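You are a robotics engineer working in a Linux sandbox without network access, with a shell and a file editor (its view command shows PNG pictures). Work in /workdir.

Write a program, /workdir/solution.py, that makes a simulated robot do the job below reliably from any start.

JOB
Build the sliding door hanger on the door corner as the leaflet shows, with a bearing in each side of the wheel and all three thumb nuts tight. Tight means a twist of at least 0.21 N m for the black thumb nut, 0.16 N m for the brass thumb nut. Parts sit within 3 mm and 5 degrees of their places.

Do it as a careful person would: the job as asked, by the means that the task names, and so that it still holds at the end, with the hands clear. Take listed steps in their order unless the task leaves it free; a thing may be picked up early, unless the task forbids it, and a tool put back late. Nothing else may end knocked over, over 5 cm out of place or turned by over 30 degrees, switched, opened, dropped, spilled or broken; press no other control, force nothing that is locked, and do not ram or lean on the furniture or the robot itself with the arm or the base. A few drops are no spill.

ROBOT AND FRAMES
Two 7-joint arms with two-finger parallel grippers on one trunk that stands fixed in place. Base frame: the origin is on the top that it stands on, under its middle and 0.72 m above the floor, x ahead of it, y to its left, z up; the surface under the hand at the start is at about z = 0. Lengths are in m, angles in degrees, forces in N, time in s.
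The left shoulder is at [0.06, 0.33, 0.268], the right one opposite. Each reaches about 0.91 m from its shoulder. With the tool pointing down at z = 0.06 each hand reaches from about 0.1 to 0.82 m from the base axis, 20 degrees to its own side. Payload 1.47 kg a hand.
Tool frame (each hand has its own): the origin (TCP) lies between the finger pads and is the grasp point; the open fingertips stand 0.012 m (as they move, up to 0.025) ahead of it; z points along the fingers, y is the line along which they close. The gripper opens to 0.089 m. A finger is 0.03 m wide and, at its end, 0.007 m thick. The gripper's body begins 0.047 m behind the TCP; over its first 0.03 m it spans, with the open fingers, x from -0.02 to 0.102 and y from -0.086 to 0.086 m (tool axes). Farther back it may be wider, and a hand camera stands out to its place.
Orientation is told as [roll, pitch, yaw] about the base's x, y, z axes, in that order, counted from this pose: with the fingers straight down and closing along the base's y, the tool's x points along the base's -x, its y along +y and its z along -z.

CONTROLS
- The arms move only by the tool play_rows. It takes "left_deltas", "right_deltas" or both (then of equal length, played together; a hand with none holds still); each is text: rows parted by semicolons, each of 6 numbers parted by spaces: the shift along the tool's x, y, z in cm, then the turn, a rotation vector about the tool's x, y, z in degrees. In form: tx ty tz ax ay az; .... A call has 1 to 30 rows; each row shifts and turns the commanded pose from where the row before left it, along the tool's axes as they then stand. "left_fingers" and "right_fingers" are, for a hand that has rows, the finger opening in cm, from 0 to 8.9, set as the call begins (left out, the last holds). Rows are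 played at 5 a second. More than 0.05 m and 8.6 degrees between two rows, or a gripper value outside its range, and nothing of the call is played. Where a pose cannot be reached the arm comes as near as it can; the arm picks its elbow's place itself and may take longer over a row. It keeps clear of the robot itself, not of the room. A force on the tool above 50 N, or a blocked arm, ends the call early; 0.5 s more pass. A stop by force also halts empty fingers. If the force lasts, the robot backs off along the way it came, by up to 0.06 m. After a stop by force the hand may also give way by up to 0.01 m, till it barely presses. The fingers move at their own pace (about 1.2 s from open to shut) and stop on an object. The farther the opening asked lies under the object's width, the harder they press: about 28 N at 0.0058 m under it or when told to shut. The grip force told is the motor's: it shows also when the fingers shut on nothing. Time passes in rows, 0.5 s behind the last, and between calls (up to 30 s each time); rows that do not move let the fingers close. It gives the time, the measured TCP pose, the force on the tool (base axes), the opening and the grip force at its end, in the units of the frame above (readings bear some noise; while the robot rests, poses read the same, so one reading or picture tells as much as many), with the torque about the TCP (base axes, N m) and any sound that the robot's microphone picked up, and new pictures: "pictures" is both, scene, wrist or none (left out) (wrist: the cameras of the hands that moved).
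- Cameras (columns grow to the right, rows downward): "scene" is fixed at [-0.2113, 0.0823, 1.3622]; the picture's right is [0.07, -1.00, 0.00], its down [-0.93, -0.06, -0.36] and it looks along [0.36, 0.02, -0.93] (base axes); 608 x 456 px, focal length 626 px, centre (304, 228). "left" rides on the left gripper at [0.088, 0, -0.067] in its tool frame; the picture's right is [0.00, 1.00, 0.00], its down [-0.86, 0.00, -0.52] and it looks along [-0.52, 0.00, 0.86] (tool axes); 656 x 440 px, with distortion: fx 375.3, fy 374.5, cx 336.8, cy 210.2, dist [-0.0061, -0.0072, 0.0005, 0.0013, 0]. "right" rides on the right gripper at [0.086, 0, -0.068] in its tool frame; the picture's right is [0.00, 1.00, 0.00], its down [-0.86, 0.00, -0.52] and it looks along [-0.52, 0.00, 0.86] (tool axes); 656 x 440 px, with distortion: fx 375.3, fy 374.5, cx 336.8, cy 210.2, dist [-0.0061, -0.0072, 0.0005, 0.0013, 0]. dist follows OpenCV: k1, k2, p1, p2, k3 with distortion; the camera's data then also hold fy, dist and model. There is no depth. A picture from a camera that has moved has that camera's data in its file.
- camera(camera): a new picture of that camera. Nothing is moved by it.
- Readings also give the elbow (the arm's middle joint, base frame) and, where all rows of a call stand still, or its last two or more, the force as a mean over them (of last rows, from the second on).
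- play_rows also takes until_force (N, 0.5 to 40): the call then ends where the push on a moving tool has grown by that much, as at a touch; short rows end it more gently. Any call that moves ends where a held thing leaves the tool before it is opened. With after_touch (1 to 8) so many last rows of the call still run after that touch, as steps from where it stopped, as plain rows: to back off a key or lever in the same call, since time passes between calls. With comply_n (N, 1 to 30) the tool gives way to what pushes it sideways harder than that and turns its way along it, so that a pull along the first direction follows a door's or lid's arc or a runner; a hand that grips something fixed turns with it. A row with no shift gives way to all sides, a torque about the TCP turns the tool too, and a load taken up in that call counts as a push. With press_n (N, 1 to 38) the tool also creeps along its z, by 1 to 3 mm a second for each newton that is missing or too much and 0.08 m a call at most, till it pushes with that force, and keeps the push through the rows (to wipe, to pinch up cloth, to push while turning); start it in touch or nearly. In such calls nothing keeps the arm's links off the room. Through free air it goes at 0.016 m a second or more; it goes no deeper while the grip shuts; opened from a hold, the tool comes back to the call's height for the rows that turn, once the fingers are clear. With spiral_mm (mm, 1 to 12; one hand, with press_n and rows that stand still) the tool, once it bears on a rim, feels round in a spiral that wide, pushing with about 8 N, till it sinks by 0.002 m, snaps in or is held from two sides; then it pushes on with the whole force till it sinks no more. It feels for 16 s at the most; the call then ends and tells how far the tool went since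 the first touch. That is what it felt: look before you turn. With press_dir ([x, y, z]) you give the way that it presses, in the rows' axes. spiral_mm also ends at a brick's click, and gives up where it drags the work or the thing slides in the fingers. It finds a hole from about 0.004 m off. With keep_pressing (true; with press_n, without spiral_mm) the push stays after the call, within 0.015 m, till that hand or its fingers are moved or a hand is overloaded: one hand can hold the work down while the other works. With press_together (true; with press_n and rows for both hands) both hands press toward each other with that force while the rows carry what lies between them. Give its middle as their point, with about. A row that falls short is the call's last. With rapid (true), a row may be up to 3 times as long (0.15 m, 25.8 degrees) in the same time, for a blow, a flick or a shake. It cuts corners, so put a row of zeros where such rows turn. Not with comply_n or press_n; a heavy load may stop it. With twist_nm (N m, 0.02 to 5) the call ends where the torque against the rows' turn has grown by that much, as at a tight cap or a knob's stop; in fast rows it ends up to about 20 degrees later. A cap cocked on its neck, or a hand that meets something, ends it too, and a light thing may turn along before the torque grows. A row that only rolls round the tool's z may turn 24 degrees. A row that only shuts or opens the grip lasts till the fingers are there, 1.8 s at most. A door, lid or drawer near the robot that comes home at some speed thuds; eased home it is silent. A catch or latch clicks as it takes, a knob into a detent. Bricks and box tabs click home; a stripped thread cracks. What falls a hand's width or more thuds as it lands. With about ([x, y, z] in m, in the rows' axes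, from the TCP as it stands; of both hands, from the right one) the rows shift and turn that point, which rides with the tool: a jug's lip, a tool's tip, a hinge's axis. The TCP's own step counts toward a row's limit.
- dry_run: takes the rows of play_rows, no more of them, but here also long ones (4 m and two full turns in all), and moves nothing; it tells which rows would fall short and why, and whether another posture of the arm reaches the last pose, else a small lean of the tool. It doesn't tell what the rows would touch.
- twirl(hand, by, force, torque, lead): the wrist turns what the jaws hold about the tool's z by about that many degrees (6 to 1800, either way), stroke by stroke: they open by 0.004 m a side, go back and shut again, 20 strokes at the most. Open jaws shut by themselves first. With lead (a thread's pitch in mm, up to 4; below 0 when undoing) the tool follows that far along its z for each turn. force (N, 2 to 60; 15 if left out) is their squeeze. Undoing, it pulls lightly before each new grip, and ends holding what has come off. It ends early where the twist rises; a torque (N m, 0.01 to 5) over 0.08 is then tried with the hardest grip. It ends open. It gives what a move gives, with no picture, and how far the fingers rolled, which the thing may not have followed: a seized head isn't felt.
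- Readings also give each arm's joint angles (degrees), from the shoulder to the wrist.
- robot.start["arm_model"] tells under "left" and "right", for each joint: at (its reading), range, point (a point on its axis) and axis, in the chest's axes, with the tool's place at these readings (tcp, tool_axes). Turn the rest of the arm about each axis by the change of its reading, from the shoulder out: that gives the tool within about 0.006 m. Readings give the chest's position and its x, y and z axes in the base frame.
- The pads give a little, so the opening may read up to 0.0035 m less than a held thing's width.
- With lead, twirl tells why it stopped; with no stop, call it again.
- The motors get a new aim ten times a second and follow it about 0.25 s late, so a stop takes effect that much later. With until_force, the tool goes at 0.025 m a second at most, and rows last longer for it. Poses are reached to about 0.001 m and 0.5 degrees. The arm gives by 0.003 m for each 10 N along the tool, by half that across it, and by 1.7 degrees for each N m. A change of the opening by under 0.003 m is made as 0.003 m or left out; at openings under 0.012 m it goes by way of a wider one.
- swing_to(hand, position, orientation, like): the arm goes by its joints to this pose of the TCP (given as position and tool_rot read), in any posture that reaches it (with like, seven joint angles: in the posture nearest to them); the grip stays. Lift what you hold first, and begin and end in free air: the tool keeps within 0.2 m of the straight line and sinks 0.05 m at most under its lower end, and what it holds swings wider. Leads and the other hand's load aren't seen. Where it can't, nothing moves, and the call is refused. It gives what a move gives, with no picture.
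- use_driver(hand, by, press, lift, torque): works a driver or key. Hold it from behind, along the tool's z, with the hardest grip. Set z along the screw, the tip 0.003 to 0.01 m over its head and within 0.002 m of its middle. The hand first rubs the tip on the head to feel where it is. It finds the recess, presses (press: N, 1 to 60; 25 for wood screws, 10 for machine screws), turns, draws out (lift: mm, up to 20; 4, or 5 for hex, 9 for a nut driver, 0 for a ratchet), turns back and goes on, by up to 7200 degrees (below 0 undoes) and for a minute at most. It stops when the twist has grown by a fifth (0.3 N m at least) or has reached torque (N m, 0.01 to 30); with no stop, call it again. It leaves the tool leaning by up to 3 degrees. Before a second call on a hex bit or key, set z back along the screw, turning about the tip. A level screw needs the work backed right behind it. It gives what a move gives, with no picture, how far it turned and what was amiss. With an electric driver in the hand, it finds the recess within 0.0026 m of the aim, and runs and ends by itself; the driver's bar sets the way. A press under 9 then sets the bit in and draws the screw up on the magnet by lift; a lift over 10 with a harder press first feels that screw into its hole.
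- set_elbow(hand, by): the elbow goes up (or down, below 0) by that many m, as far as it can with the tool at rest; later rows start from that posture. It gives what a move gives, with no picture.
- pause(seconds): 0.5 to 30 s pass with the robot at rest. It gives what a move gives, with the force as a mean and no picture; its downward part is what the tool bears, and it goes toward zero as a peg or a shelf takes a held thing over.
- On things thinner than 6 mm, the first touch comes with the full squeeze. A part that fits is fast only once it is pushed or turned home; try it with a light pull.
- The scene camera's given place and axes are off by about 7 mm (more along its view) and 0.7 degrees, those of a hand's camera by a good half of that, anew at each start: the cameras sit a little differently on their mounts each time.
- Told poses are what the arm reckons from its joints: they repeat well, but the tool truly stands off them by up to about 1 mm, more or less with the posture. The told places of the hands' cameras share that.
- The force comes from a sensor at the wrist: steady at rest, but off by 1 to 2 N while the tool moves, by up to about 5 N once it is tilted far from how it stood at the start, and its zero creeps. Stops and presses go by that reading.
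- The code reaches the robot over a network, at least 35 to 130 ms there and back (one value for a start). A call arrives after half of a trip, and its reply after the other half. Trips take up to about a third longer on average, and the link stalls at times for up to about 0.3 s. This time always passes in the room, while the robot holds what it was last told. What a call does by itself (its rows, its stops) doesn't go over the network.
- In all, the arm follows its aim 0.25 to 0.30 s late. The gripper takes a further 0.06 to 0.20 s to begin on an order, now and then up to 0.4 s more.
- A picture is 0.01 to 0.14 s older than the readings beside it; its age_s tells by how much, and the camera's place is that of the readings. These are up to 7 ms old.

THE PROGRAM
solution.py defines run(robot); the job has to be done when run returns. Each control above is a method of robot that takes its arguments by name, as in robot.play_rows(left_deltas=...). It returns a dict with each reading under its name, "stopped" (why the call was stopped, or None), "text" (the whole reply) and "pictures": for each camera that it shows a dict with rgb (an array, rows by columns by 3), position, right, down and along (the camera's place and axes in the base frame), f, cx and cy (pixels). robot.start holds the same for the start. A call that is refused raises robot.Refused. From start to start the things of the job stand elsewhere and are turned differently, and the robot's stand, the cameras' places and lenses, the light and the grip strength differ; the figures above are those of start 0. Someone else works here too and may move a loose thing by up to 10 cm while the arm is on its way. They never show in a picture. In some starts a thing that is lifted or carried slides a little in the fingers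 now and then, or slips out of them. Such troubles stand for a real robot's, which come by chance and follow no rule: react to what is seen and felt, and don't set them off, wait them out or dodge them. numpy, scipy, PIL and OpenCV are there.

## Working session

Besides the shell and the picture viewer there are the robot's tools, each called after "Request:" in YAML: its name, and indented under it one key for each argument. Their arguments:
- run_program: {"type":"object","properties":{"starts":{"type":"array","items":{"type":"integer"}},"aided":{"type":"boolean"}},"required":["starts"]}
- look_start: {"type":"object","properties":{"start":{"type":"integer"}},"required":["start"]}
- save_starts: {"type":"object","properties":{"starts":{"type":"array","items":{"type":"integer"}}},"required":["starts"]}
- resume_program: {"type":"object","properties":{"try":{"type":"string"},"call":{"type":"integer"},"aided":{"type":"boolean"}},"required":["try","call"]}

Start 0 reads:
clock: 0.0
left_position: [0.4488, 0.4872, 0.3583]
left_tool_rot: [0.0, 0.0, 0.0]
left_force: [0.0, 0.0, 0.0]
left_torque: [0.0, 0.0, 0.0]
left_opening: 0.0887
left_finger_force: 0.1
left_joint angles: [-62.8, -14.2, 35.2, 107.4, 8.1, 84.3, 150.7]
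left_elbow: [0.073, 0.289, 0.563]
right_position: [0.4624, -0.0177, 0.3199]
right_tool_rot: [0.0, 0.0, 0.0]
right_force: [0.0, 0.0, 0.0]
right_torque: [0.0, 0.0, 0.0]
right_opening: 0.0887
right_finger_force: 0.0
right_joint angles: [28.5, 6.0, 9.9, 94.7, -1.1, 79.4, -141.4]
right_elbow: [0.1281, -0.283, 0.554]
chest position: [-0.0002, -0.0, 0.2679]
chest axes: [[1.0, 0.0, 0.0], [0.0, 1.0, 0.0], [0.0, 0.0, 1.0]]
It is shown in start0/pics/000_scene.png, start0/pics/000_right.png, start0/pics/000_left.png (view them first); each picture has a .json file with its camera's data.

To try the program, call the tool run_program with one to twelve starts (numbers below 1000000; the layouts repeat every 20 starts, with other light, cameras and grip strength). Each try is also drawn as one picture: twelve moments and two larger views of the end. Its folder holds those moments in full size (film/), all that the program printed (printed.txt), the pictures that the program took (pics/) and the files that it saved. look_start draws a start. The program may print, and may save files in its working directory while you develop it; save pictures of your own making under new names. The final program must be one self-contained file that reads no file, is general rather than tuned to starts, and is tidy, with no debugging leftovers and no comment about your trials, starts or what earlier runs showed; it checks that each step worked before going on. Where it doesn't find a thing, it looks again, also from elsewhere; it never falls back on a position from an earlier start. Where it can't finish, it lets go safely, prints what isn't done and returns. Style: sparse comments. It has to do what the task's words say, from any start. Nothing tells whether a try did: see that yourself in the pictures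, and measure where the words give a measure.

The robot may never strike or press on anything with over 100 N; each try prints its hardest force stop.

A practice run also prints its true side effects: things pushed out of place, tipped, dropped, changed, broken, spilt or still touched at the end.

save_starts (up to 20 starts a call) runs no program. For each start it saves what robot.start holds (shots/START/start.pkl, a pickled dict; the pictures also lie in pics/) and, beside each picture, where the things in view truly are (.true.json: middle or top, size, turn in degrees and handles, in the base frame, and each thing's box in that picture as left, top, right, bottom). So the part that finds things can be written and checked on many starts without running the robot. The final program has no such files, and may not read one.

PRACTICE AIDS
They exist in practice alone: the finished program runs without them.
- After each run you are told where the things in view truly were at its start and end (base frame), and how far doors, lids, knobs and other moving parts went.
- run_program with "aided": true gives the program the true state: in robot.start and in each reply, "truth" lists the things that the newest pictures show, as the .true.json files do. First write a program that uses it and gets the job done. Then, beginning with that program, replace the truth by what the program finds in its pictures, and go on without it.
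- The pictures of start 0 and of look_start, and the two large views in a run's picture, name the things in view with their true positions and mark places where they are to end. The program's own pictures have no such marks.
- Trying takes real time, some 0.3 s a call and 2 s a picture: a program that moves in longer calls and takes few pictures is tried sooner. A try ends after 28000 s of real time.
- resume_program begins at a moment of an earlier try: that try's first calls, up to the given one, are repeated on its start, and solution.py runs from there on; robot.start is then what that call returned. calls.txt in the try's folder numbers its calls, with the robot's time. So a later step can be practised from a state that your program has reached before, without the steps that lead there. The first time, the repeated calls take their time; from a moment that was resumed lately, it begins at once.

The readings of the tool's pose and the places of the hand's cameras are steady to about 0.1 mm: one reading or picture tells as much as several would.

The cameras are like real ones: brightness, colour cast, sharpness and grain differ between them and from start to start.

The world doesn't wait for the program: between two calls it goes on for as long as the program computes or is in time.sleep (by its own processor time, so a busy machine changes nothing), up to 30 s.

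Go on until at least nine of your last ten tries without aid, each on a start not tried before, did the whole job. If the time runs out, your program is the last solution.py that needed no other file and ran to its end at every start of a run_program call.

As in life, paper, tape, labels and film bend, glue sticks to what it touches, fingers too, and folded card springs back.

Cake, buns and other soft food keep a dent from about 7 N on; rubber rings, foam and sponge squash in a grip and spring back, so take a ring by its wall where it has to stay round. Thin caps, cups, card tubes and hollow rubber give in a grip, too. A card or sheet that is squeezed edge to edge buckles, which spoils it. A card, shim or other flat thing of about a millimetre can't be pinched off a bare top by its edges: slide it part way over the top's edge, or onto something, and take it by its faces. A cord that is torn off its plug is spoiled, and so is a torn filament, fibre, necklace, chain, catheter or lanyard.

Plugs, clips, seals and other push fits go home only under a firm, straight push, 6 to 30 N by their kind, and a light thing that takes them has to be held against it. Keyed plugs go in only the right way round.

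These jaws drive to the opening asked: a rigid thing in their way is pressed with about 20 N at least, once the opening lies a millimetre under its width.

```bash
cd /workdir; ls -laR . | head -50; cat start0/pics/*.json; nproc; free -g; python3 -c "import cv2, scipy, numpy; print(cv2.__version__, scipy.__version__, numpy.__version__)"; python3 --version
```

```text
.:
total 16
drwxr-xr-x  4 agent agent 4096 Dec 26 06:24 .
drwxr-xr-x 22 root  root  4096 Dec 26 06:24 ..
drwxr-xr-x  2 agent agent 4096 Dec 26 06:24 pics
drwxr-xr-x  3 agent agent 4096 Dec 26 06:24 start0

./pics:
total 8
drwxr-xr-x 2 agent agent 4096 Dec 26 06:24 .
drwxr-xr-x 4 agent agent 4096 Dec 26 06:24 ..

./start0:
total 12
drwxr-xr-x 3 agent agent 4096 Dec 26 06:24 .
drwxr-xr-x 4 agent agent 4096 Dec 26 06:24 ..
drwxr-xr-x 2 agent agent 4096 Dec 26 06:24 pics

./start0/pics:
total 1280
drwxr-xr-x 2 agent agent   4096 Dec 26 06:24 .
drwxr-xr-x 3 agent agent   4096 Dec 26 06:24 ..
-rw-r--r-- 1 agent agent    274 Jan  1  1970 000_left.json
-rw-r--r-- 1 agent agent 430267 Jan  1  1970 000_left.png
-rw-r--r-- 1 agent agent    275 Jan  1  1970 000_right.json
-rw-r--r-- 1 agent agent 398852 Jan  1  1970 000_right.png
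-rw-r--r-- 1 agent agent    197 Jan  1  1970 000_scene.json
-rw-r--r-- 1 agent agent 452380 Jan  1  1970 000_scene.png
{"position": [0.361, 0.4872, 0.4247], "right": [-0.0001, 1.0, 0.0012], "down": [0.8562, -0.0005, 0.5166], "along": [0.5166, 0.0011, -0.8562], "f": 375.3, "cx": 336.8, "cy": 210.2, "fy": 374.5, "dist": [-0.0061, -0.0072, 0.0005, 0.0013, 0], "model": "radial", "age_s": 0.024}{"position": [0.3756, -0.0174, 0.3872], "right": [-0.0008, 1.0, 0.0011], "down": [0.8563, 0.0001, 0.5166], "along": [0.5166, 0.0013, -0.8563], "f": 375.3, "cx": 336.8, "cy": 210.2, "fy": 374.5, "dist": [-0.0061, -0.0072, 0.0005, 0.0013, 0], "model": "radial", "age_s": 0.044}{"position": [-0.2113, 0.0823, 1.3622], "right": [0.0651, -0.9979, 0.0], "down": [-0.9307, -0.0607, -0.3607], "along": [0.36, 0.0235, -0.9327], "f": 626.4, "cx": 304.0, "cy": 228.0, "age_s": 0.068}2
               total        used        free      shared  buff/cache   available
Mem:               3           0           3           0           0           3
Swap:              0           0           0
4.12.0 1.16.1 2.3.5
Python 3.13.15
```

View /workdir/start0/pics/000_scene.png

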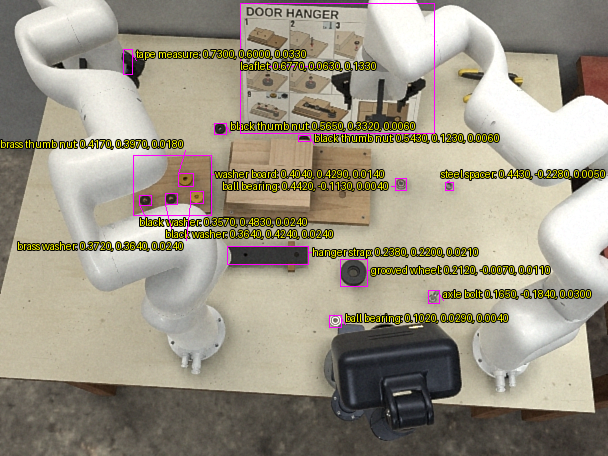

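View /workdir/start0/pics/000_right.png

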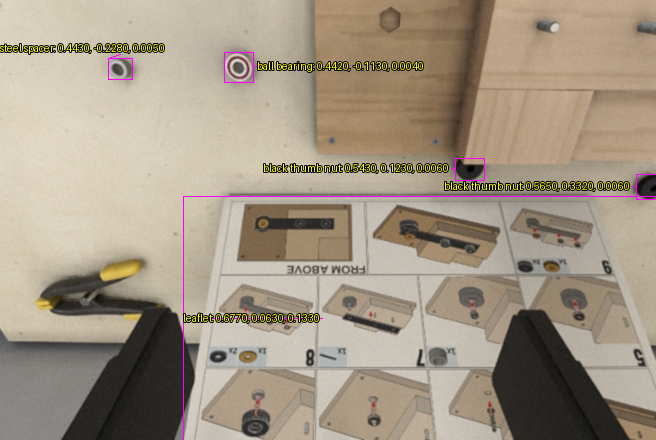

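View /workdir/start0/pics/000_left.png

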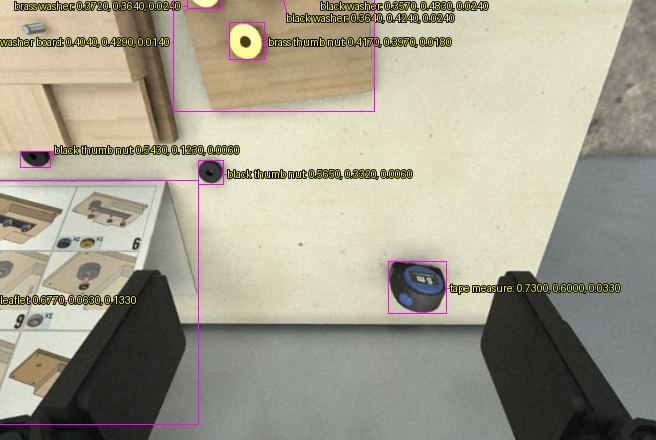

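Request:
save_starts:
  starts: [0,1,2,3,4,5,6,7,8,9,10,11,12,13,14,15,16,17,18,19]

```text
shots/0: start.pkl, pics/000_scene.true.json, pics/000_right.true.json, pics/000_left.true.json
shots/1: start.pkl, pics/000_scene.true.json, pics/000_right.true.json, pics/000_left.true.json
shots/2: start.pkl, pics/000_scene.true.json, pics/000_right.true.json, pics/000_left.true.json
shots/3: start.pkl, pics/000_scene.true.json, pics/000_right.true.json, pics/000_left.true.json
shots/4: start.pkl, pics/000_scene.true.json, pics/000_right.true.json, pics/000_left.true.json
shots/5: start.pkl, pics/000_scene.true.json, pics/000_right.true.json, pics/000_left.true.json
shots/6: start.pkl, pics/000_scene.true.json, pics/000_right.true.json, pics/000_left.true.json
shots/7: start.pkl, pics/000_scene.true.json, pics/000_right.true.json, pics/000_left.true.json
shots/8: start.pkl, pics/000_scene.true.json, pics/000_right.true.json, pics/000_left.true.json
shots/9: start.pkl, pics/000_scene.true.json, pics/000_right.true.json, pics/000_left.true.json
shots/10: start.pkl, pics/000_scene.true.json, pics/000_right.true.json, pics/000_left.true.json
shots/11: start.pkl, pics/000_scene.true.json, pics/000_right.true.json, pics/000_left.true.json
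shots/12: start.pkl, pics/000_scene.true.json, pics/000_right.true.json, pics/000_left.true.json
shots/13: start.pkl, pics/000_scene.true.json, pics/000_right.true.json, pics/000_left.true.json
shots/14: start.pkl, pics/000_scene.true.json, pics/000_right.true.json, pics/000_left.true.json
shots/15: start.pkl, pics/000_scene.true.json, pics/000_right.true.json, pics/000_left.true.json
shots/16: start.pkl, pics/000_scene.true.json, pics/000_right.true.json, pics/000_left.true.json
shots/17: start.pkl, pics/000_scene.true.json, pics/000_right.true.json, pics/000_left.true.json
shots/18: start.pkl, pics/000_scene.true.json, pics/000_right.true.json, pics/000_left.true.json
shots/19: start.pkl, pics/000_scene.true.json, pics/000_right.true.json, pics/000_left.true.json
```

```bash
cd /workdir; ls -R shots/0; cat shots/0/pics/000_scene.true.json; echo; cat shots/0/pics/000_right.true.json; echo; python3 -c "
import pickle
d=pickle.load(open('shots/0/start.pkl','rb'))
for k,v in d.items():
    if k=='pictures':
        for c,p in v.items(): print(c,{a:(b if a!='rgb' else b.shape) for a,b in p.items()})
    else: print(k,':',v)
"
```

```text
shots/0:
pics
start.pkl

shots/0/pics:
000_left.json
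000_left.png
000_left.true.json
000_right.json
000_right.png
000_right.true.json
000_scene.json
000_scene.png
000_scene.true.json
{"time_s": 0.0, "things": [{"name": "axle bolt", "centre": [0.165, -0.184, 0.03], "size": [0.017, 0.02, 0.061], "yaw": -15.0, "tilt": 0, "foot_top_z": [0.0, 0.061], "box": [428, 290, 439, 303]}, {"name": "ball bearing", "centre": [0.442, -0.113, 0.004], "size": [0.026, 0.026, 0.008], "yaw": 141.0, "tilt": 0, "foot_top_z": [0.0, 0.008], "box": [395, 178, 406, 190]}, {"name": "ball bearing", "centre": [0.102, 0.029, 0.004], "size": [0.026, 0.026, 0.008], "yaw": 156.0, "tilt": 0, "foot_top_z": [0.0, 0.008], "box": [329, 315, 341, 327]}, {"name": "grooved wheel", "centre": [0.212, -0.007, 0.011], "size": [0.058, 0.058, 0.022], "yaw": -65.0, "tilt": 0, "foot_top_z": [0.0, 0.022], "box": [340, 259, 367, 286]}, {"name": "steel spacer", "centre": [0.443, -0.228, 0.005], "size": [0.018, 0.018, 0.01], "yaw": -43.0, "tilt": 0, "foot_top_z": [0.0, 0.01], "box": [445, 182, 453, 190]}, {"name": "hanger strap", "centre": [0.238, 0.22, 0.021], "size": [0.245, 0.04, 0.005], "yaw": -87.0, "tilt": 0, "foot_top_z": [0.018, 0.023], "box": [227, 246, 308, 264]}, {"name": "black washer", "centre": [0.357, 0.483, 0.024], "size": [0.026, 0.026, 0.003], "yaw": -83.0, "tilt": 0, "foot_top_z": [0.022, 0.025], "box": [139, 195, 151, 205]}, {"name": "black washer", "centre": [0.364, 0.424, 0.024], "size": [0.026, 0.026, 0.003], "yaw": -83.0, "tilt": 0, "foot_top_z": [0.022, 0.025], "box": [165, 193, 177, 204]}, {"name": "brass washer", "centre": [0.372, 0.364, 0.024], "size": [0.03, 0.03, 0.003], "yaw": -83.0, "tilt": 0, "foot_top_z": [0.022, 0.025], "box": [190, 191, 203, 203]}, {"name": "black thumb nut", "centre": [0.565, 0.332, 0.006], "size": [0.028, 0.028, 0.012], "yaw":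 -42.0, "tilt": 0, "foot_top_z": [0.0, 0.012], "box": [214, 123, 226, 134]}, {"name": "black thumb nut", "centre": [0.543, 0.123, 0.006], "size": [0.028, 0.028, 0.012], "yaw": 76.0, "tilt": 0, "foot_top_z": [0.0, 0.012], "box": [298, 135, 310, 141]}, {"name": "brass thumb nut", "centre": [0.417, 0.397, 0.018], "size": [0.032, 0.032, 0.012], "yaw": -73.0, "tilt": 0, "foot_top_z": [0.012, 0.024], "box": [178, 173, 193, 186]}, {"name": "leaflet", "centre": [0.677, 0.063, 0.133], "size": [0.42, 0.193, 0.265], "yaw": -90.0, "tilt": 0, "foot_top_z": [0.0, 0.265], "box": [240, 3, 434, 133]}, {"name": "washer board", "centre": [0.404, 0.429, 0.014], "size": [0.18, 0.15, 0.028], "yaw": -83.0, "tilt": 0, "foot_top_z": [0.0, 0.028], "box": [133, 155, 211, 215]}, {"name": "tape measure", "centre": [0.73, 0.6, 0.033], "size": [0.072, 0.032, 0.067], "yaw": -101.0, "tilt": 1, "foot_top_z": [0.0, 0.067], "box": [123, 49, 132, 74]}]}
{"time_s": 0.0, "things": [{"name": "axle bolt", "centre": [0.165, -0.184, 0.03], "size": [0.017, 0.02, 0.061], "yaw": -15.0, "tilt": 0, "foot_top_z": [0.0, 0.061]}, {"name": "ball bearing", "centre": [0.442, -0.113, 0.004], "size": [0.026, 0.026, 0.008], "yaw": 141.0, "tilt": 0, "foot_top_z": [0.0, 0.008], "box": [224, 52, 253, 82]}, {"name": "ball bearing", "centre": [0.102, 0.029, 0.004], "size": [0.026, 0.026, 0.008], "yaw": 156.0, "tilt": 0, "foot_top_z": [0.0, 0.008]}, {"name": "grooved wheel", "centre": [0.212, -0.007, 0.011], "size": [0.058, 0.058, 0.022], "yaw": -65.0, "tilt": 0, "foot_top_z": [0.0, 0.022]}, {"name": "steel spacer", "centre": [0.443, -0.228, 0.005], "size": [0.018, 0.018, 0.01], "yaw": -43.0, "tilt": 0, "foot_top_z": [0.0, 0.01], "box": [108, 58, 132, 79]}, {"name": "hanger strap", "centre": [0.238, 0.22, 0.021], "size": [0.245, 0.04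, 0.005], "yaw": -87.0, "tilt": 0, "foot_top_z": [0.018, 0.023]}, {"name": "black washer", "centre": [0.357, 0.483, 0.024], "size": [0.026, 0.026, 0.003], "yaw": -83.0, "tilt": 0, "foot_top_z": [0.022, 0.025]}, {"name": "black washer", "centre": [0.364, 0.424, 0.024], "size": [0.026, 0.026, 0.003], "yaw": -83.0, "tilt": 0, "foot_top_z": [0.022, 0.025]}, {"name": "brass washer", "centre": [0.372, 0.364, 0.024], "size": [0.03, 0.03, 0.003], "yaw": -83.0, "tilt": 0, "foot_top_z": [0.022, 0.025]}, {"name": "black thumb nut", "centre": [0.565, 0.332, 0.006], "size": [0.028, 0.028, 0.012], "yaw": -42.0, "tilt": 0, "foot_top_z": [0.0, 0.012], "box": [636, 174, 667, 199]}, {"name": "black thumb nut", "centre": [0.543, 0.123, 0.006], "size": [0.028, 0.028, 0.012], "yaw": 76.0, "tilt": 0, "foot_top_z": [0.0, 0.012], "box": [455, 158, 484, 180]}, {"name": "brass thumb nut", "centre": [0.417, 0.397, 0.018], "size": [0.032, 0.032, 0.012], "yaw": -73.0, "tilt": 0, "foot_top_z": [0.012, 0.024]}, {"name": "leaflet", "centre": [0.677, 0.063, 0.133], "size": [0.42, 0.193, 0.265], "yaw": -90.0, "tilt": 0, "foot_top_z": [0.0, 0.265], "box": [183, 196, 683, 444]}, {"name": "washer board", "centre": [0.404, 0.429, 0.014], "size": [0.18, 0.15, 0.028], "yaw": -83.0, "tilt": 0, "foot_top_z": [0.0, 0.028]}, {"name": "tape measure", "centre": [0.73, 0.6, 0.033], "size": [0.072, 0.032, 0.067], "yaw": -101.0, "tilt": 1, "foot_top_z": [0.0, 0.067]}]}
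stopped : None
text : clock: 0.0
left_position: [0.4488, 0.4872, 0.3583]
left_tool_rot: [0.0, 0.0, 0.0]
left_force: [0.0, 0.0, 0.0]
left_torque: [0.0, 0.0, 0.0]
left_opening: 0.0887
left_finger_force: 0.1
left_joint angles: [-62.8, -14.2, 35.2, 107.4, 8.1, 84.3, 150.7]
left_elbow: [0.073, 0.289, 0.563]
right_position: [0.4624, -0.0177, 0.3199]
right_tool_rot: [0.0, 0.0, 0.0]
right_force: [0.0, 0.0, 0.0]
right_torque: [0.0, 0.0, 0.0]
right_opening: 0.0887
right_finger_force: 0.0
right_joint angles: [28.5, 6.0, 9.9, 94.7, -1.1, 79.4, -141.4]
right_elbow: [0.1281, -0.283, 0.554]
chest position: [-0.0002, -0.0, 0.2679]
chest axes: [[1.0, 0.0, 0.0], [0.0, 1.0, 0.0], [0.0, 0.0, 1.0]]
clock : 0.0
left_position : [0.4488, 0.4872, 0.3583]
left_tool_rot : [0.0, 0.0, 0.0]
left_force : [0.0, 0.0, 0.0]
left_torque : [0.0, 0.0, 0.0]
left_opening : 0.0887
left_finger_force : 0.1
left_joint angles : [-62.8, -14.2, 35.2, 107.4, 8.1, 84.3, 150.7]
left_elbow : [0.073, 0.289, 0.563]
right_position : [0.4624, -0.0177, 0.3199]
right_tool_rot : [0.0, 0.0, 0.0]
right_force : [0.0, 0.0, 0.0]
right_torque : [0.0, 0.0, 0.0]
right_opening : 0.0887
right_finger_force : 0.0
right_joint angles : [28.5, 6.0, 9.9, 94.7, -1.1, 79.4, -141.4]
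right_elbow : [0.1281, -0.283, 0.554]
chest position : [-0.0002, -0.0, 0.2679]
chest axes : [[1.0, 0.0, 0.0], [0.0, 1.0, 0.0], [0.0, 0.0, 1.0]]
scene {'position': array([-0.2113,  0.0823,  1.3622]), 'right': array([ 0.0651, -0.9979,  0.    ]), 'down': array([-0.9307, -0.0607, -0.3607]), 'along': array([ 0.36  ,  0.0235, -0.9327]), 'f': 626.4, 'cx': 304.0, 'cy': 228.0, 'age_s': 0.068, 'rgb': (456, 608, 3)}
right {'position': array([ 0.3756, -0.0174,  0.3872]), 'right': array([-8.0e-04,  1.0e+00,  1.1e-03]), 'down': array([8.563e-01, 1.000e-04, 5.166e-01]), 'along': array([ 0.5166,  0.0013, -0.8563]), 'f': 375.3, 'cx': 336.8, 'cy': 210.2, 'fy': 374.5, 'dist': array([-0.0061, -0.0072,  0.0005,  0.0013,  0.    ]), 'model': 'radial', 'age_s': 0.044, 'rgb': (440, 656, 3)}
left {'position': array([0.361 , 0.4872, 0.4247]), 'right': array([-1.0e-04,  1.0e+00,  1.2e-03]), 'down': array([ 8.562e-01, -5.000e-04,  5.166e-01]), 'along': array([ 0.5166,  0.0011, -0.8562]), 'f': 375.3, 'cx': 336.8, 'cy': 210.2, 'fy': 374.5, 'dist': array([-0.0061, -0.0072,  0.0005,  0.0013,  0.    ]), 'model': 'radial', 'age_s': 0.024, 'rgb': (440, 656, 3)}
arm_model : {'left': {'at': [-62.79, -14.15, 35.18, 107.4, 8.14, 84.29, 150.73], 'range': [[-175.0, 175.0], [-116.0, 118.0], [-175.0, 175.0], [-3.0, 181.0], [-175.0, 175.0], [-95.0, 178.0], [-175.0, 175.0]], 'point': [[0.06, 0.33, 0.0], [0.06, 0.33, 0.0], [0.0272, 0.2663, 0.2841], [0.0732, 0.2895, 0.2946], [0.3825, 0.4502, 0.337], [0.3825, 0.4502, 0.337], [0.4489, 0.4873, 0.24]], 'axis': [[0.0, 0.0, -1.0], [-0.8893, 0.4573, 0.0], [0.1118, 0.2174, -0.9697], [-0.4715, 0.8706, 0.1408], [-0.8682, -0.4862, 0.0993], [-0.4886, 0.8725, -0.0001], [-0.0002, 0.0, 1.0]], 'slides': [False, False, False, False, False, False, False], 'tcp': [0.4489, 0.4873, 0.0902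], 'tool_axes': [[-1.0, 0.0004, -0.0002], [0.0004, 1.0, 0.0], [0.0002, 0.0, -1.0]]}, 'right': {'at': [28.52, 6.02, 9.94, 94.72, -1.07, 79.35, -141.41], 'range': [[-175.0, 175.0], [-116.0, 118.0], [-175.0, 175.0], [-3.0, 181.0], [-175.0, 175.0], [-95.0, 178.0], [-175.0, 175.0]], 'point': [[0.06, -0.33, 0.0], [0.06, -0.33, 0.0], [0.087, -0.3153, 0.2914], [0.1279, -0.2828, 0.286], [0.403, -0.065, 0.2988], [0.403, -0.065, 0.2988], [0.4624, -0.0176, 0.2018]], 'axis': [[0.0, 0.0, 1.0], [-0.4774, 0.8787, 0.0], [0.0922, 0.0501, 0.9945], [-0.6211, 0.7835, 0.0181], [0.7681, 0.6131, -0.1849], [-0.6239, 0.7815, -0.0002], [0.0001, -0.0002, -1.0]], 'slides': [False, False, False, False, False, False, False], 'tcp': [0.4624, -0.0176, 0.052], 'tool_axes': [[-1.0, -0.0002, -0.0001], [-0.0002, 1.0, -0.0002], [0.0001, -0.0002, -1.0]]}}
```

```bash
cd /workdir; mkdir -p tmp; python3 -c "
import cv2, numpy as np
for g in range(0,20,4):
    ims=[cv2.imread(f'shots/{i}/pics/000_scene.png') for i in range(g,g+4)]
    ims=[cv2.resize(im,None,fx=1.4,fy=1.4,interpolation=cv2.INTER_CUBIC) for im in ims]
    cv2.imwrite(f'tmp/sc{g}.png',np.vstack([np.hstack(ims[:2]),np.hstack(ims[2:])]))
"
```

```text
(no output)
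```

View /workdir/tmp/sc0.png

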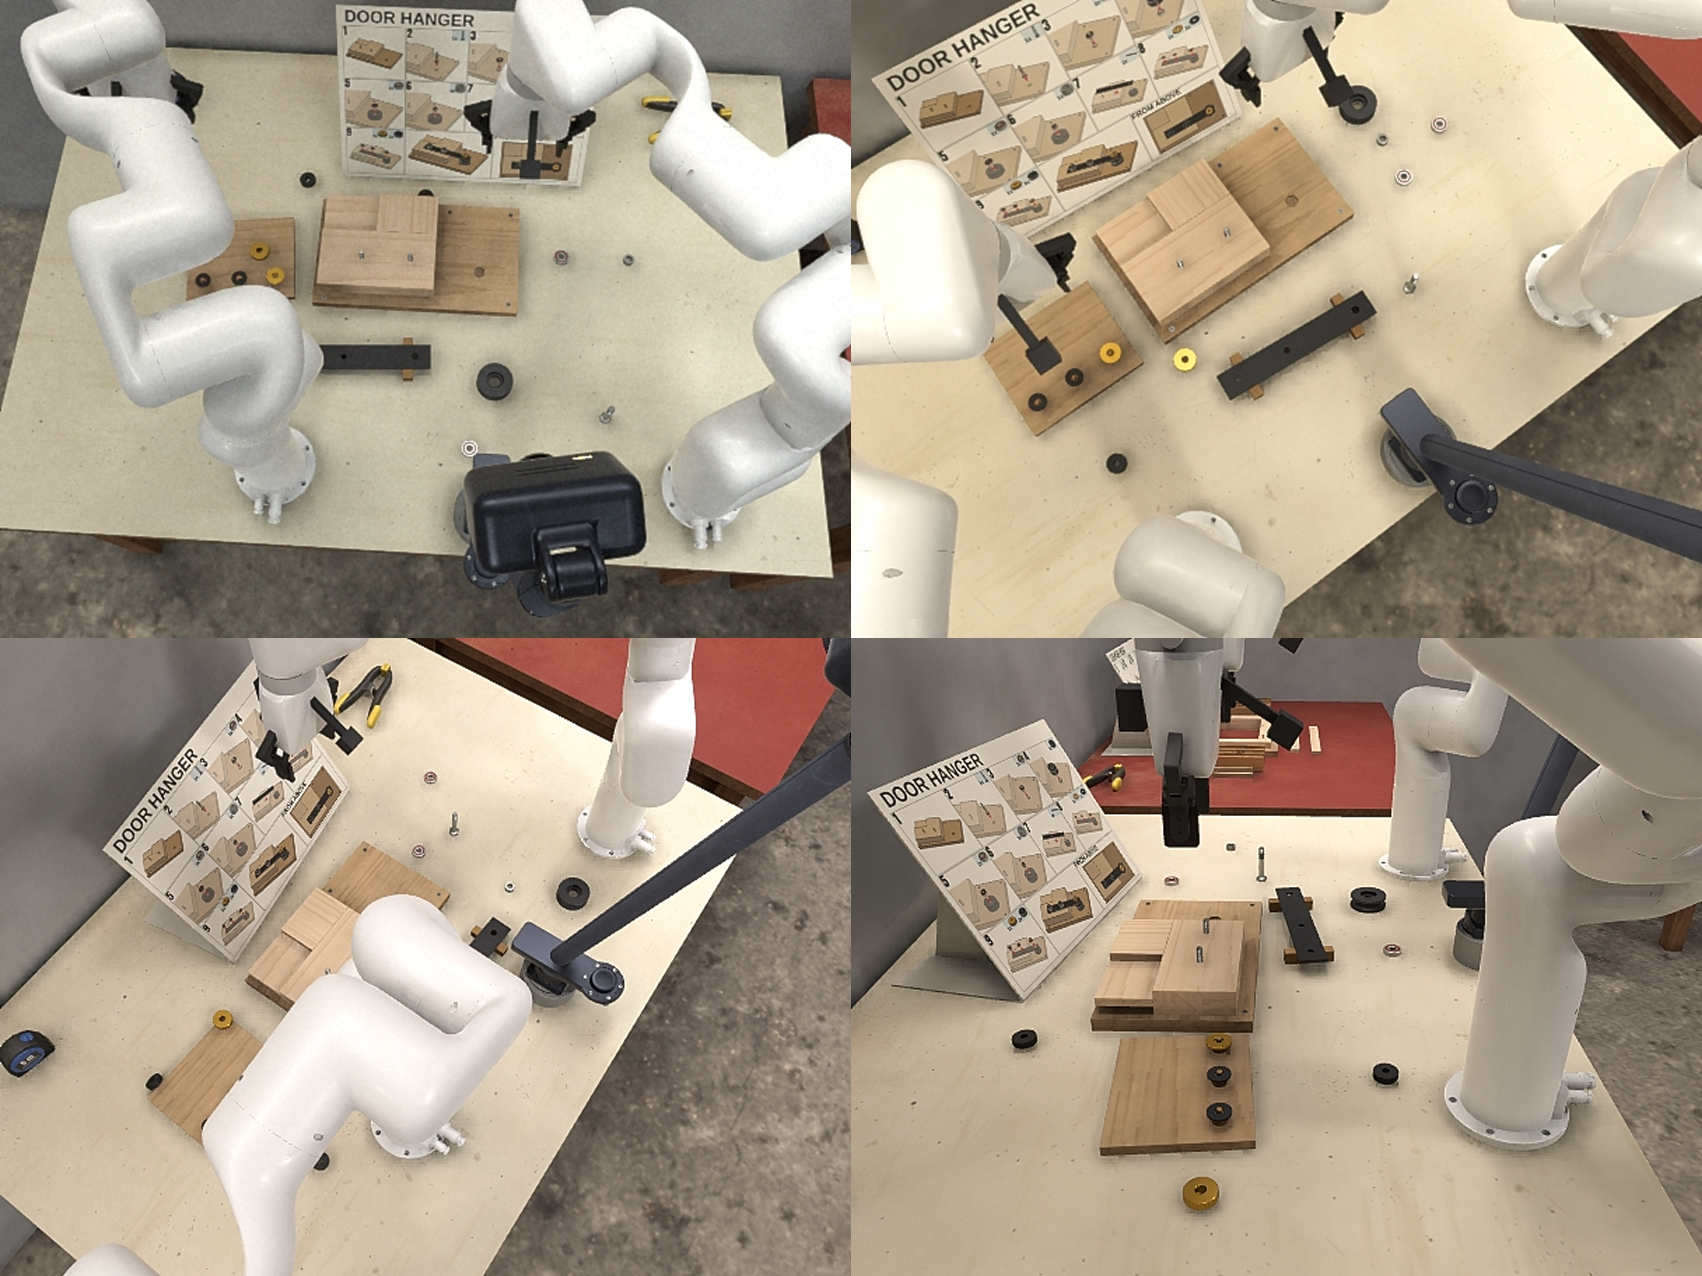

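View /workdir/tmp/sc4.png

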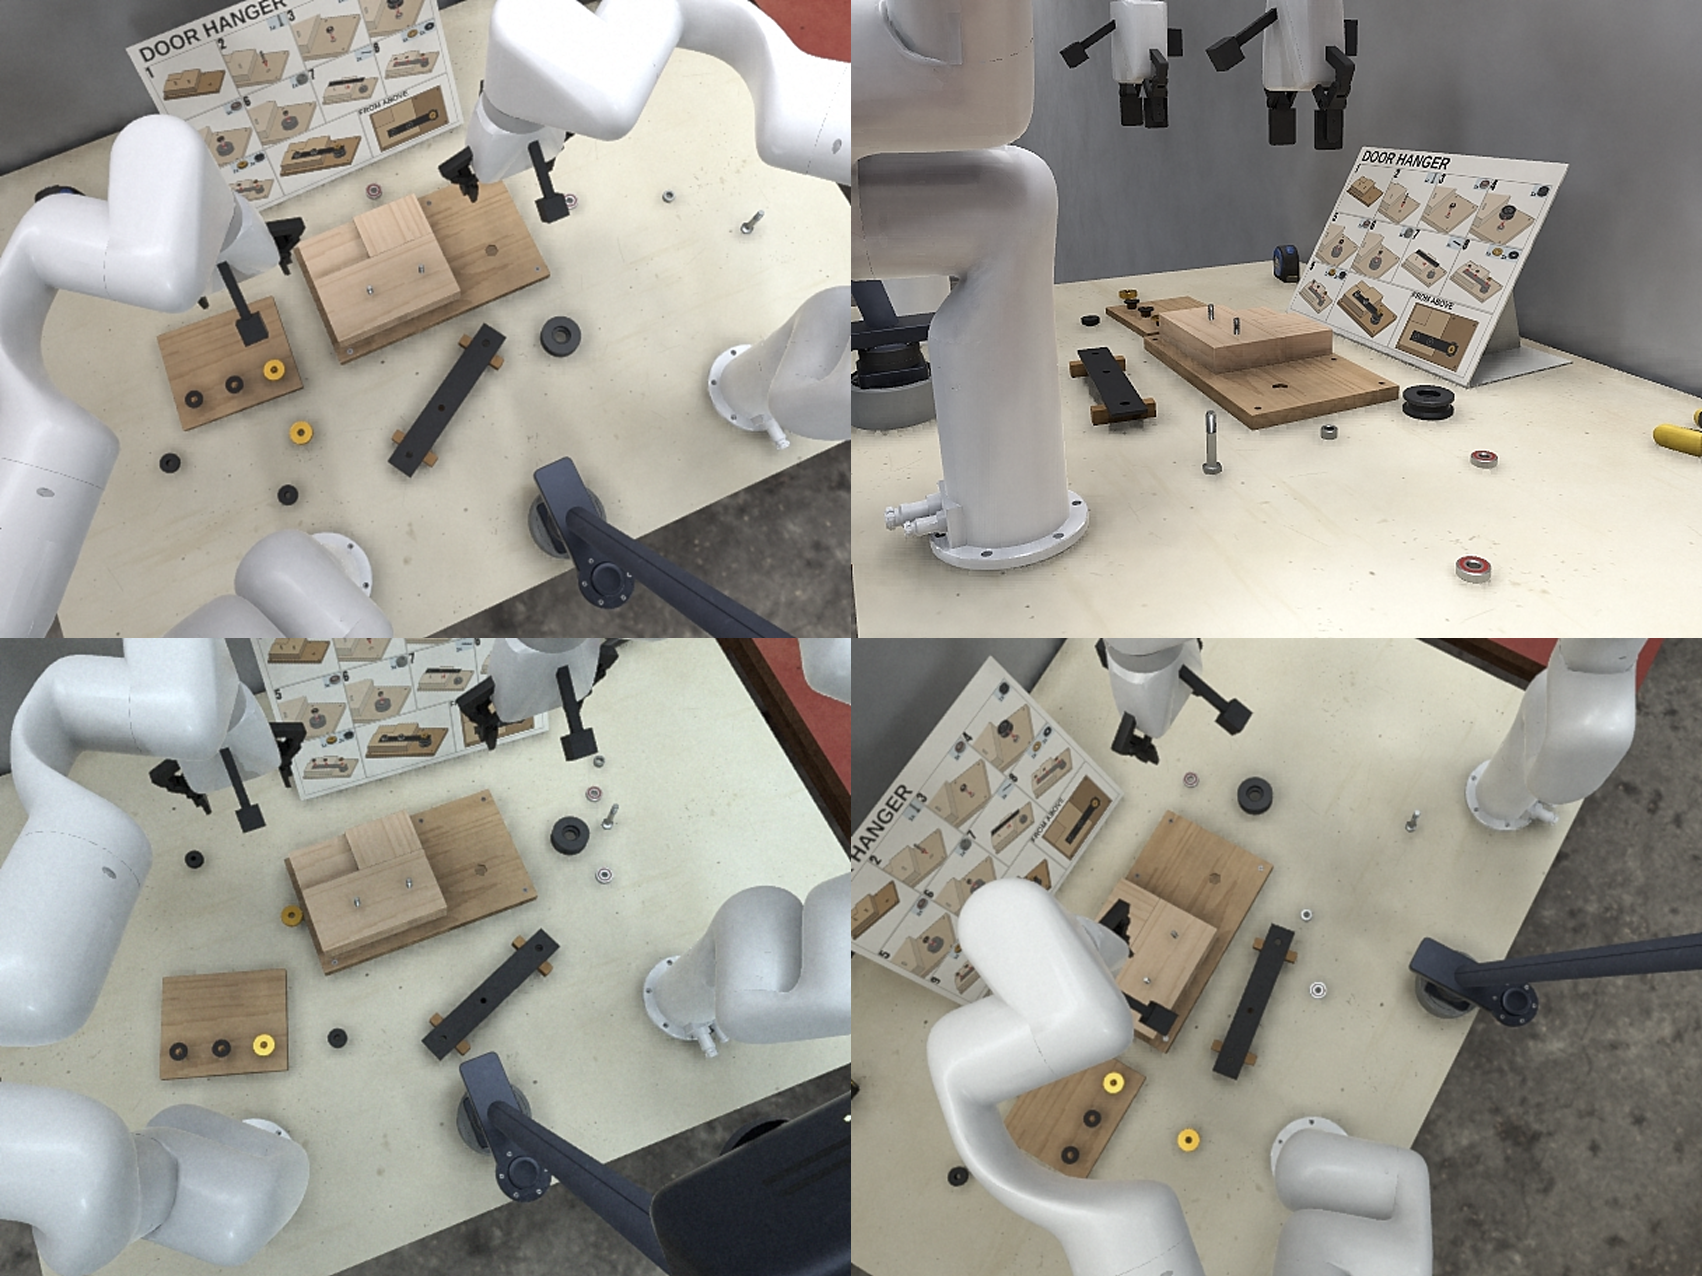

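```bash
cd /workdir; python3 -c "
import json,pickle
for i in range(20):
    t=json.load(open(f'shots/{i}/pics/000_scene.true.json'))['things']
    d=pickle.load(open(f'shots/{i}/start.pkl','rb'))
    print(i, 'L',d['left_position'],'R',d['right_position'], d['chest position'], d['pictures']['scene']['position'])
    print('   ', '; '.join('%s %.3f %.3f %.3f %d'%(x['name'].replace('thumb ','').replace('ball ','').replace('grooved ','').replace('steel ','').replace('hanger ',''),*x['centre'],x['yaw']) for x in t if 'black washer' not in x['name']))
"
```

```text
0 L [0.4488, 0.4872, 0.3583] R [0.4624, -0.0177, 0.3199] [-0.0002, -0.0, 0.2679] [-0.2113  0.0823  1.3622]
    axle bolt 0.165 -0.184 0.030 -15; bearing 0.442 -0.113 0.004 141; bearing 0.102 0.029 0.004 156; wheel 0.212 -0.007 0.011 -65; spacer 0.443 -0.228 0.005 -43; strap 0.238 0.220 0.021 -87; brass washer 0.372 0.364 0.024 -83; black nut 0.565 0.332 0.006 -42; black nut 0.543 0.123 0.006 76; brass nut 0.417 0.397 0.018 -73; leaflet 0.677 0.063 0.133 -90; washer board 0.404 0.429 0.014 -83; tape measure 0.730 0.600 0.033 -101
1 L [0.3826, 0.3061, 0.2935] R [0.4531, -0.0945, 0.2781] [-0.0001, 0.0001, 0.268] [0.0447 0.2171 1.1086]
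    axle bolt 0.193 -0.139 0.030 144; bearing 0.374 -0.340 0.004 -151; bearing 0.337 -0.240 0.004 -112; wheel 0.473 -0.254 0.011 -102; spacer 0.405 -0.252 0.005 67; strap 0.217 0.048 0.021 -94; brass washer 0.360 0.270 0.024 -90; black nut 0.228 0.348 0.006 165; black nut 0.554 0.413 0.006 154; brass nut 0.294 0.190 0.006 -159; washer board 0.400 0.330 0.014 -90; leaflet 0.673 0.104 0.133 -93; strap rest 0.217 0.047 0.009 -94
2 L [0.0688, 0.7302, 0.3331] R [0.4627, 0.0181, 0.2996] [-0.0001, 0.0001, 0.2679] [-0.0896  0.514   1.1607]
    axle bolt 0.302 -0.160 0.030 146; bearing 0.331 -0.086 0.004 89; bearing 0.409 -0.238 0.004 -163; wheel 0.048 -0.166 0.011 -153; spacer 0.151 -0.117 0.005 -31; strap 0.128 0.083 0.021 -94; brass washer 0.301 0.400 0.024 -93; black nut 0.431 0.517 0.012 35; black nut 0.136 0.463 0.006 45; brass nut 0.407 0.375 0.018 -58; leaflet 0.590 0.090 0.133 -82; strap rest 0.128 0.083 0.009 -94
3 L [0.3868, 0.2541, 0.2887] R [0.3817, -0.0885, 0.3288] [-0.0001, -0.0001, 0.2681] [0.2954 0.9278 0.5102]
    axle bolt 0.335 -0.267 0.030 98; bearing 0.137 -0.007 0.004 -78; bearing 0.491 -0.248 0.004 -68; wheel 0.158 -0.166 0.011 92; spacer 0.399 -0.414 0.005 89; strap 0.271 -0.064 0.021 -81; brass washer 0.366 0.250 0.024 -85; black nut 0.180 0.284 0.006 -131; black nut 0.596 0.229 0.006 142; brass nut 0.365 0.460 0.006 43; washer board 0.401 0.313 0.014 -85; strap rest 0.271 -0.065 0.009 -81; leaflet 0.679 -0.083 0.133 -101
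4 L [0.3837, 0.258, 0.3111] R [0.3859, -0.0689, 0.2986] [-0.0001, 0.0001, 0.2679] [0.0229 0.1822 1.1322]
    axle bolt 0.279 -0.452 0.030 -23; bearing 0.570 0.048 0.004 121; bearing 0.430 -0.224 0.004 -73; wheel 0.238 -0.111 0.011 66; spacer 0.374 -0.368 0.005 77; strap 0.219 0.078 0.021 -58; brass washer 0.357 0.291 0.024 -93; black nut 0.295 0.475 0.006 166; black nut 0.186 0.337 0.006 -22; brass nut 0.260 0.289 0.006 9; washer board 0.400 0.348 0.014 -93; strap rest 0.219 0.077 0.009 -58; leaflet 0.712 0.082 0.133 -88
5 L [0.362, 0.1488, 0.3185] R [0.4195, -0.1956, 0.3066] [-0.0, 0.0001, 0.268] [-0.0392 -0.9871  0.3602]
    axle bolt 0.252 -0.309 0.030 -132; bearing 0.492 -0.422 0.004 -16; bearing 0.352 -0.566 0.004 -123; wheel 0.531 -0.287 0.011 33; spacer 0.394 -0.293 0.005 62; strap 0.231 -0.055 0.021 -97; brass washer 0.382 0.167 0.024 -87; black nut 0.300 0.263 0.006 -98; black nut 0.563 0.095 0.006 49; brass nut 0.410 0.405 0.006 -23; washer board 0.419 0.228 0.014 -87; strap rest 0.231 -0.056 0.009 -97; leaflet 0.703 -0.038 0.133 -87
6 L [0.4357, 0.1566, 0.3008] R [0.3578, -0.1601, 0.369] [0.0001, -0.0, 0.268] [-0.0616  0.1196  1.0656]
    axle bolt 0.357 -0.344 0.030 40; bearing 0.412 -0.347 0.004 128; bearing 0.278 -0.302 0.004 -120; wheel 0.356 -0.278 0.011 179; spacer 0.463 -0.379 0.005 73; strap 0.164 -0.066 0.021 -67; brass washer 0.209 0.263 0.024 -107; black nut 0.185 0.164 0.006 -67; black nut 0.530 0.279 0.006 111; brass nut 0.386 0.167 0.006 -106; washer board 0.264 0.309 0.014 -107; leaflet 0.653 -0.122 0.133 -93; strap rest 0.165 -0.067 0.009 -67
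7 L [0.3747, 0.2718, 0.3626] R [0.4619, -0.0313, 0.3748] [0.0, 0.0002, 0.2681] [0.1428 0.2937 1.1561]
    axle bolt 0.168 -0.209 0.030 -109; bearing 0.522 -0.106 0.004 12; bearing 0.173 0.102 0.004 77; wheel 0.414 -0.130 0.011 -163; spacer 0.246 0.005 0.005 -55; strap 0.251 0.164 0.021 -83; brass washer 0.374 0.374 0.024 -91; black nut 0.556 0.334 0.006 149; black nut 0.508 0.602 0.006 2; brass nut 0.236 0.393 0.006 -16; strap rest 0.251 0.164 0.009 -83; washer board 0.415 0.434 0.014 -91; leaflet 0.711 0.171 0.133 -93
8 L [0.3491, 0.1775, 0.3482] R [0.3808, -0.0885, 0.301] [0.0001, 0.0001, 0.2681] [-0.1363  0.1347  1.4325]
    axle bolt 0.438 -0.205 0.030 -63; bearing 0.344 -0.267 0.004 -174; bearing 0.339 -0.455 0.004 43; wheel 0.197 -0.281 0.011 94; spacer 0.294 -0.213 0.005 -3; strap 0.221 -0.008 0.021 -74; brass washer 0.360 0.270 0.024 -90; black nut 0.276 0.209 0.006 45; black nut 0.333 0.466 0.006 -46; brass nut 0.191 0.232 0.006 56; strap rest 0.221 -0.008 0.009 -74; washer board 0.400 0.330 0.014 -90; leaflet 0.684 0.145 0.133 -79
9 L [0.3809, 0.0895, 0.293] R [0.3845, -0.2574, 0.3451] [0.0001, 0.0, 0.2679] [-0.0979 -0.3846  1.3813]
    axle bolt 0.099 -0.220 0.030 -177; bearing 0.508 -0.110 0.004 70; bearing 0.366 -0.274 0.004 -5; wheel 0.316 -0.393 0.011 -106; spacer 0.490 -0.277 0.005 -30; strap 0.213 -0.064 0.021 -83; brass washer 0.302 0.211 0.024 -88; black nut 0.166 0.143 0.006 -172; black nut 0.154 0.349 0.006 -23; brass nut 0.486 0.307 0.006 75; washer board 0.340 0.272 0.014 -88; leaflet 0.651 0.002 0.133 -91; strap rest 0.213 -0.064 0.009 -83
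10 L [0.4195, 0.1955, 0.3112] R [0.4085, -0.218, 0.3266] [0.0001, 0.0, 0.2682] [-0.0192 -0.1493  1.0732]
    axle bolt 0.491 -0.027 0.030 66; bearing 0.418 -0.338 0.004 -121; wheel 0.302 -0.383 0.011 -90; spacer 0.327 -0.550 0.005 -32; strap 0.203 -0.192 0.021 -86; brass washer 0.309 0.135 0.024 -89; black nut 0.553 0.193 0.006 50; black nut 0.189 0.069 0.006 -123; brass nut 0.367 0.206 0.018 -125; washer board 0.348 0.196 0.014 -89; leaflet 0.640 -0.067 0.133 -96; strap rest 0.203 -0.192 0.009 -86; tape measure 0.680 0.350 0.033 -101
11 L [0.3353, 0.203, 0.3586] R [0.442, -0.1371, 0.2717] [0.0, 0.0001, 0.268] [0.0326 0.8237 0.5086]
    axle bolt 0.344 -0.276 0.030 -129; bearing 0.291 -0.191 0.004 175; bearing 0.314 -0.327 0.004 -118; wheel 0.411 -0.269 0.011 -102; strap 0.196 0.125 0.021 -81; brass washer 0.313 0.269 0.024 -91; black nut 0.480 0.392 0.006 103; black nut 0.232 0.385 0.006 -32; brass nut 0.363 0.295 0.018 -80; washer board 0.354 0.328 0.014 -91; strap rest 0.196 0.124 0.009 -81; leaflet 0.638 0.147 0.133 -95
12 L [0.3493, 0.1767, 0.3371] R [0.4566, -0.0756, 0.2746] [0.0001, 0.0, 0.268] [-0.1735  0.1398  1.072 ]
    axle bolt 0.212 -0.355 0.030 -74; bearing 0.382 -0.184 0.004 142; bearing 0.374 -0.257 0.004 13; wheel 0.170 -0.168 0.011 -161; spacer 0.245 -0.159 0.005 -39; strap 0.111 0.068 0.021 -97; brass washer 0.304 0.307 0.024 -91; black nut 0.464 0.243 0.006 120; black nut 0.273 0.516 0.006 -162; brass nut 0.102 0.232 0.006 73; leaflet 0.572 -0.028 0.133 -87; washer board 0.346 0.366 0.014 -91; strap rest 0.111 0.067 0.009 -97
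13 L [0.3667, 0.1363, 0.3591] R [0.4321, -0.1665, 0.3037] [-0.0001, 0.0, 0.2677] [-0.0526  0.1748  1.0297]
    axle bolt 0.210 -0.277 0.030 -120; bearing 0.292 -0.440 0.004 -48; bearing 0.474 -0.232 0.004 165; wheel 0.389 -0.296 0.011 -7; spacer 0.297 -0.302 0.005 -111; strap 0.219 -0.068 0.021 -93; brass washer 0.287 0.238 0.024 -93; black nut 0.485 0.313 0.006 -81; black nut 0.175 0.170 0.006 -63; brass nut 0.154 0.236 0.006 133; leaflet 0.625 0.037 0.133 -86; strap rest 0.219 -0.068 0.009 -93; washer board 0.330 0.296 0.014 -93
14 L [0.4972, 0.3942, 0.2979] R [0.3879, -0.0521, 0.3469] [-0.0001, -0.0, 0.2679] [-0.0186  0.0854  1.143 ]
    axle bolt 0.264 -0.252 0.030 140; bearing 0.255 -0.308 0.004 -144; bearing 0.482 -0.302 0.004 117; wheel 0.148 -0.260 0.011 157; spacer 0.338 -0.314 0.005 -45; strap 0.166 0.012 0.021 -97; brass washer 0.260 0.220 0.024 -90; black nut 0.288 0.460 0.006 -103; black nut 0.413 0.275 0.006 -63; brass nut 0.049 0.103 0.006 77; tape measure 0.630 0.450 0.033 -101; leaflet 0.568 0.069 0.133 -92; washer board 0.300 0.280 0.014 -90; strap rest 0.166 0.011 0.009 -97
15 L [0.4759, 0.1205, 0.2799] R [0.3635, -0.1457, 0.3137] [0.0, 0.0001, 0.2679] [-0.1975 -0.0699  1.3832]
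    axle bolt 0.388 -0.326 0.030 162; bearing 0.436 -0.364 0.004 174; bearing 0.279 -0.229 0.004 42; wheel 0.341 -0.411 0.011 137; spacer 0.365 -0.240 0.005 50; strap 0.168 0.019 0.021 -79; brass washer 0.294 0.250 0.024 -95; black nut 0.360 0.270 0.018 152; black nut 0.505 0.366 0.006 130; brass nut 0.169 0.260 0.006 -49; leaflet 0.611 0.095 0.133 -80; washer board 0.338 0.306 0.014 -95; strap rest 0.168 0.018 0.009 -79
16 L [0.3589, 0.1582, 0.3532] R [0.3441, -0.1865, 0.359] [0.0, 0.0, 0.268] [-0.0297  0.1327  1.0646]
    axle bolt 0.308 -0.229 0.030 -73; bearing 0.203 -0.223 0.004 2; bearing 0.227 -0.325 0.004 83; wheel 0.364 -0.306 0.011 -104; spacer 0.402 -0.453 0.005 81; strap 0.136 -0.001 0.021 -90; brass washer 0.280 0.225 0.024 -93; black nut 0.192 0.190 0.006 7; black nut 0.506 0.268 0.006 150; brass nut 0.342 0.334 0.018 69; washer board 0.323 0.283 0.014 -93; leaflet 0.622 -0.082 0.133 -89; strap rest 0.136 -0.001 0.009 -90
17 L [0.3794, 0.0966, 0.3697] R [0.3914, -0.2471, 0.3022] [0.0001, -0.0, 0.2679] [0.1489 0.804  0.3718]
    axle bolt 0.390 -0.448 0.030 140; bearing 0.182 -0.380 0.004 -122; bearing 0.494 -0.294 0.004 -148; wheel 0.394 -0.324 0.011 122; spacer 0.538 -0.204 0.005 -91; strap 0.273 -0.158 0.021 -85; brass washer 0.345 0.209 0.024 -79; black nut 0.182 0.121 0.006 -149; black nut 0.572 0.116 0.006 -8; brass nut 0.389 0.246 0.018 61; strap rest 0.273 -0.159 0.009 -85; leaflet 0.669 -0.152 0.133 -91; washer board 0.373 0.275 0.014 -79
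18 L [0.383, 0.0796, 0.3262] R [0.3411, -0.1927, 0.3532] [-0.0, 0.0, 0.2682] [0.2122 0.8594 0.3935]
    axle bolt 0.369 -0.338 0.030 -106; bearing 0.409 -0.424 0.004 163; bearing 0.464 -0.498 0.004 61; wheel 0.294 -0.331 0.011 -133; spacer 0.168 -0.375 0.005 -116; strap 0.176 -0.211 0.021 -82; brass washer 0.311 0.151 0.024 -63; black nut 0.299 0.311 0.018 74; black nut 0.534 0.167 0.006 127; brass nut 0.400 0.076 0.006 -176; washer board 0.320 0.223 0.014 -63; leaflet 0.602 -0.238 0.133 -102; strap rest 0.176 -0.211 0.009 -82
19 L [0.4245, 0.1856, 0.2753] R [0.3812, -0.0892, 0.3338] [0.0, 0.0, 0.2679] [-0.0498  0.944   0.3963]
    axle bolt 0.337 -0.339 0.030 113; bearing 0.289 -0.392 0.004 -112; bearing 0.273 -0.241 0.004 6; wheel 0.599 -0.262 0.011 90; spacer 0.366 -0.185 0.005 41; strap 0.223 0.027 0.021 -87; brass washer 0.335 0.269 0.024 -90; black nut 0.176 0.326 0.006 103; black nut 0.574 0.020 0.006 121; brass nut 0.516 0.478 0.006 162; washer board 0.375 0.329 0.014 -90; leaflet 0.714 0.056 0.133 -90; strap rest 0.223 0.027 0.009 -87
```

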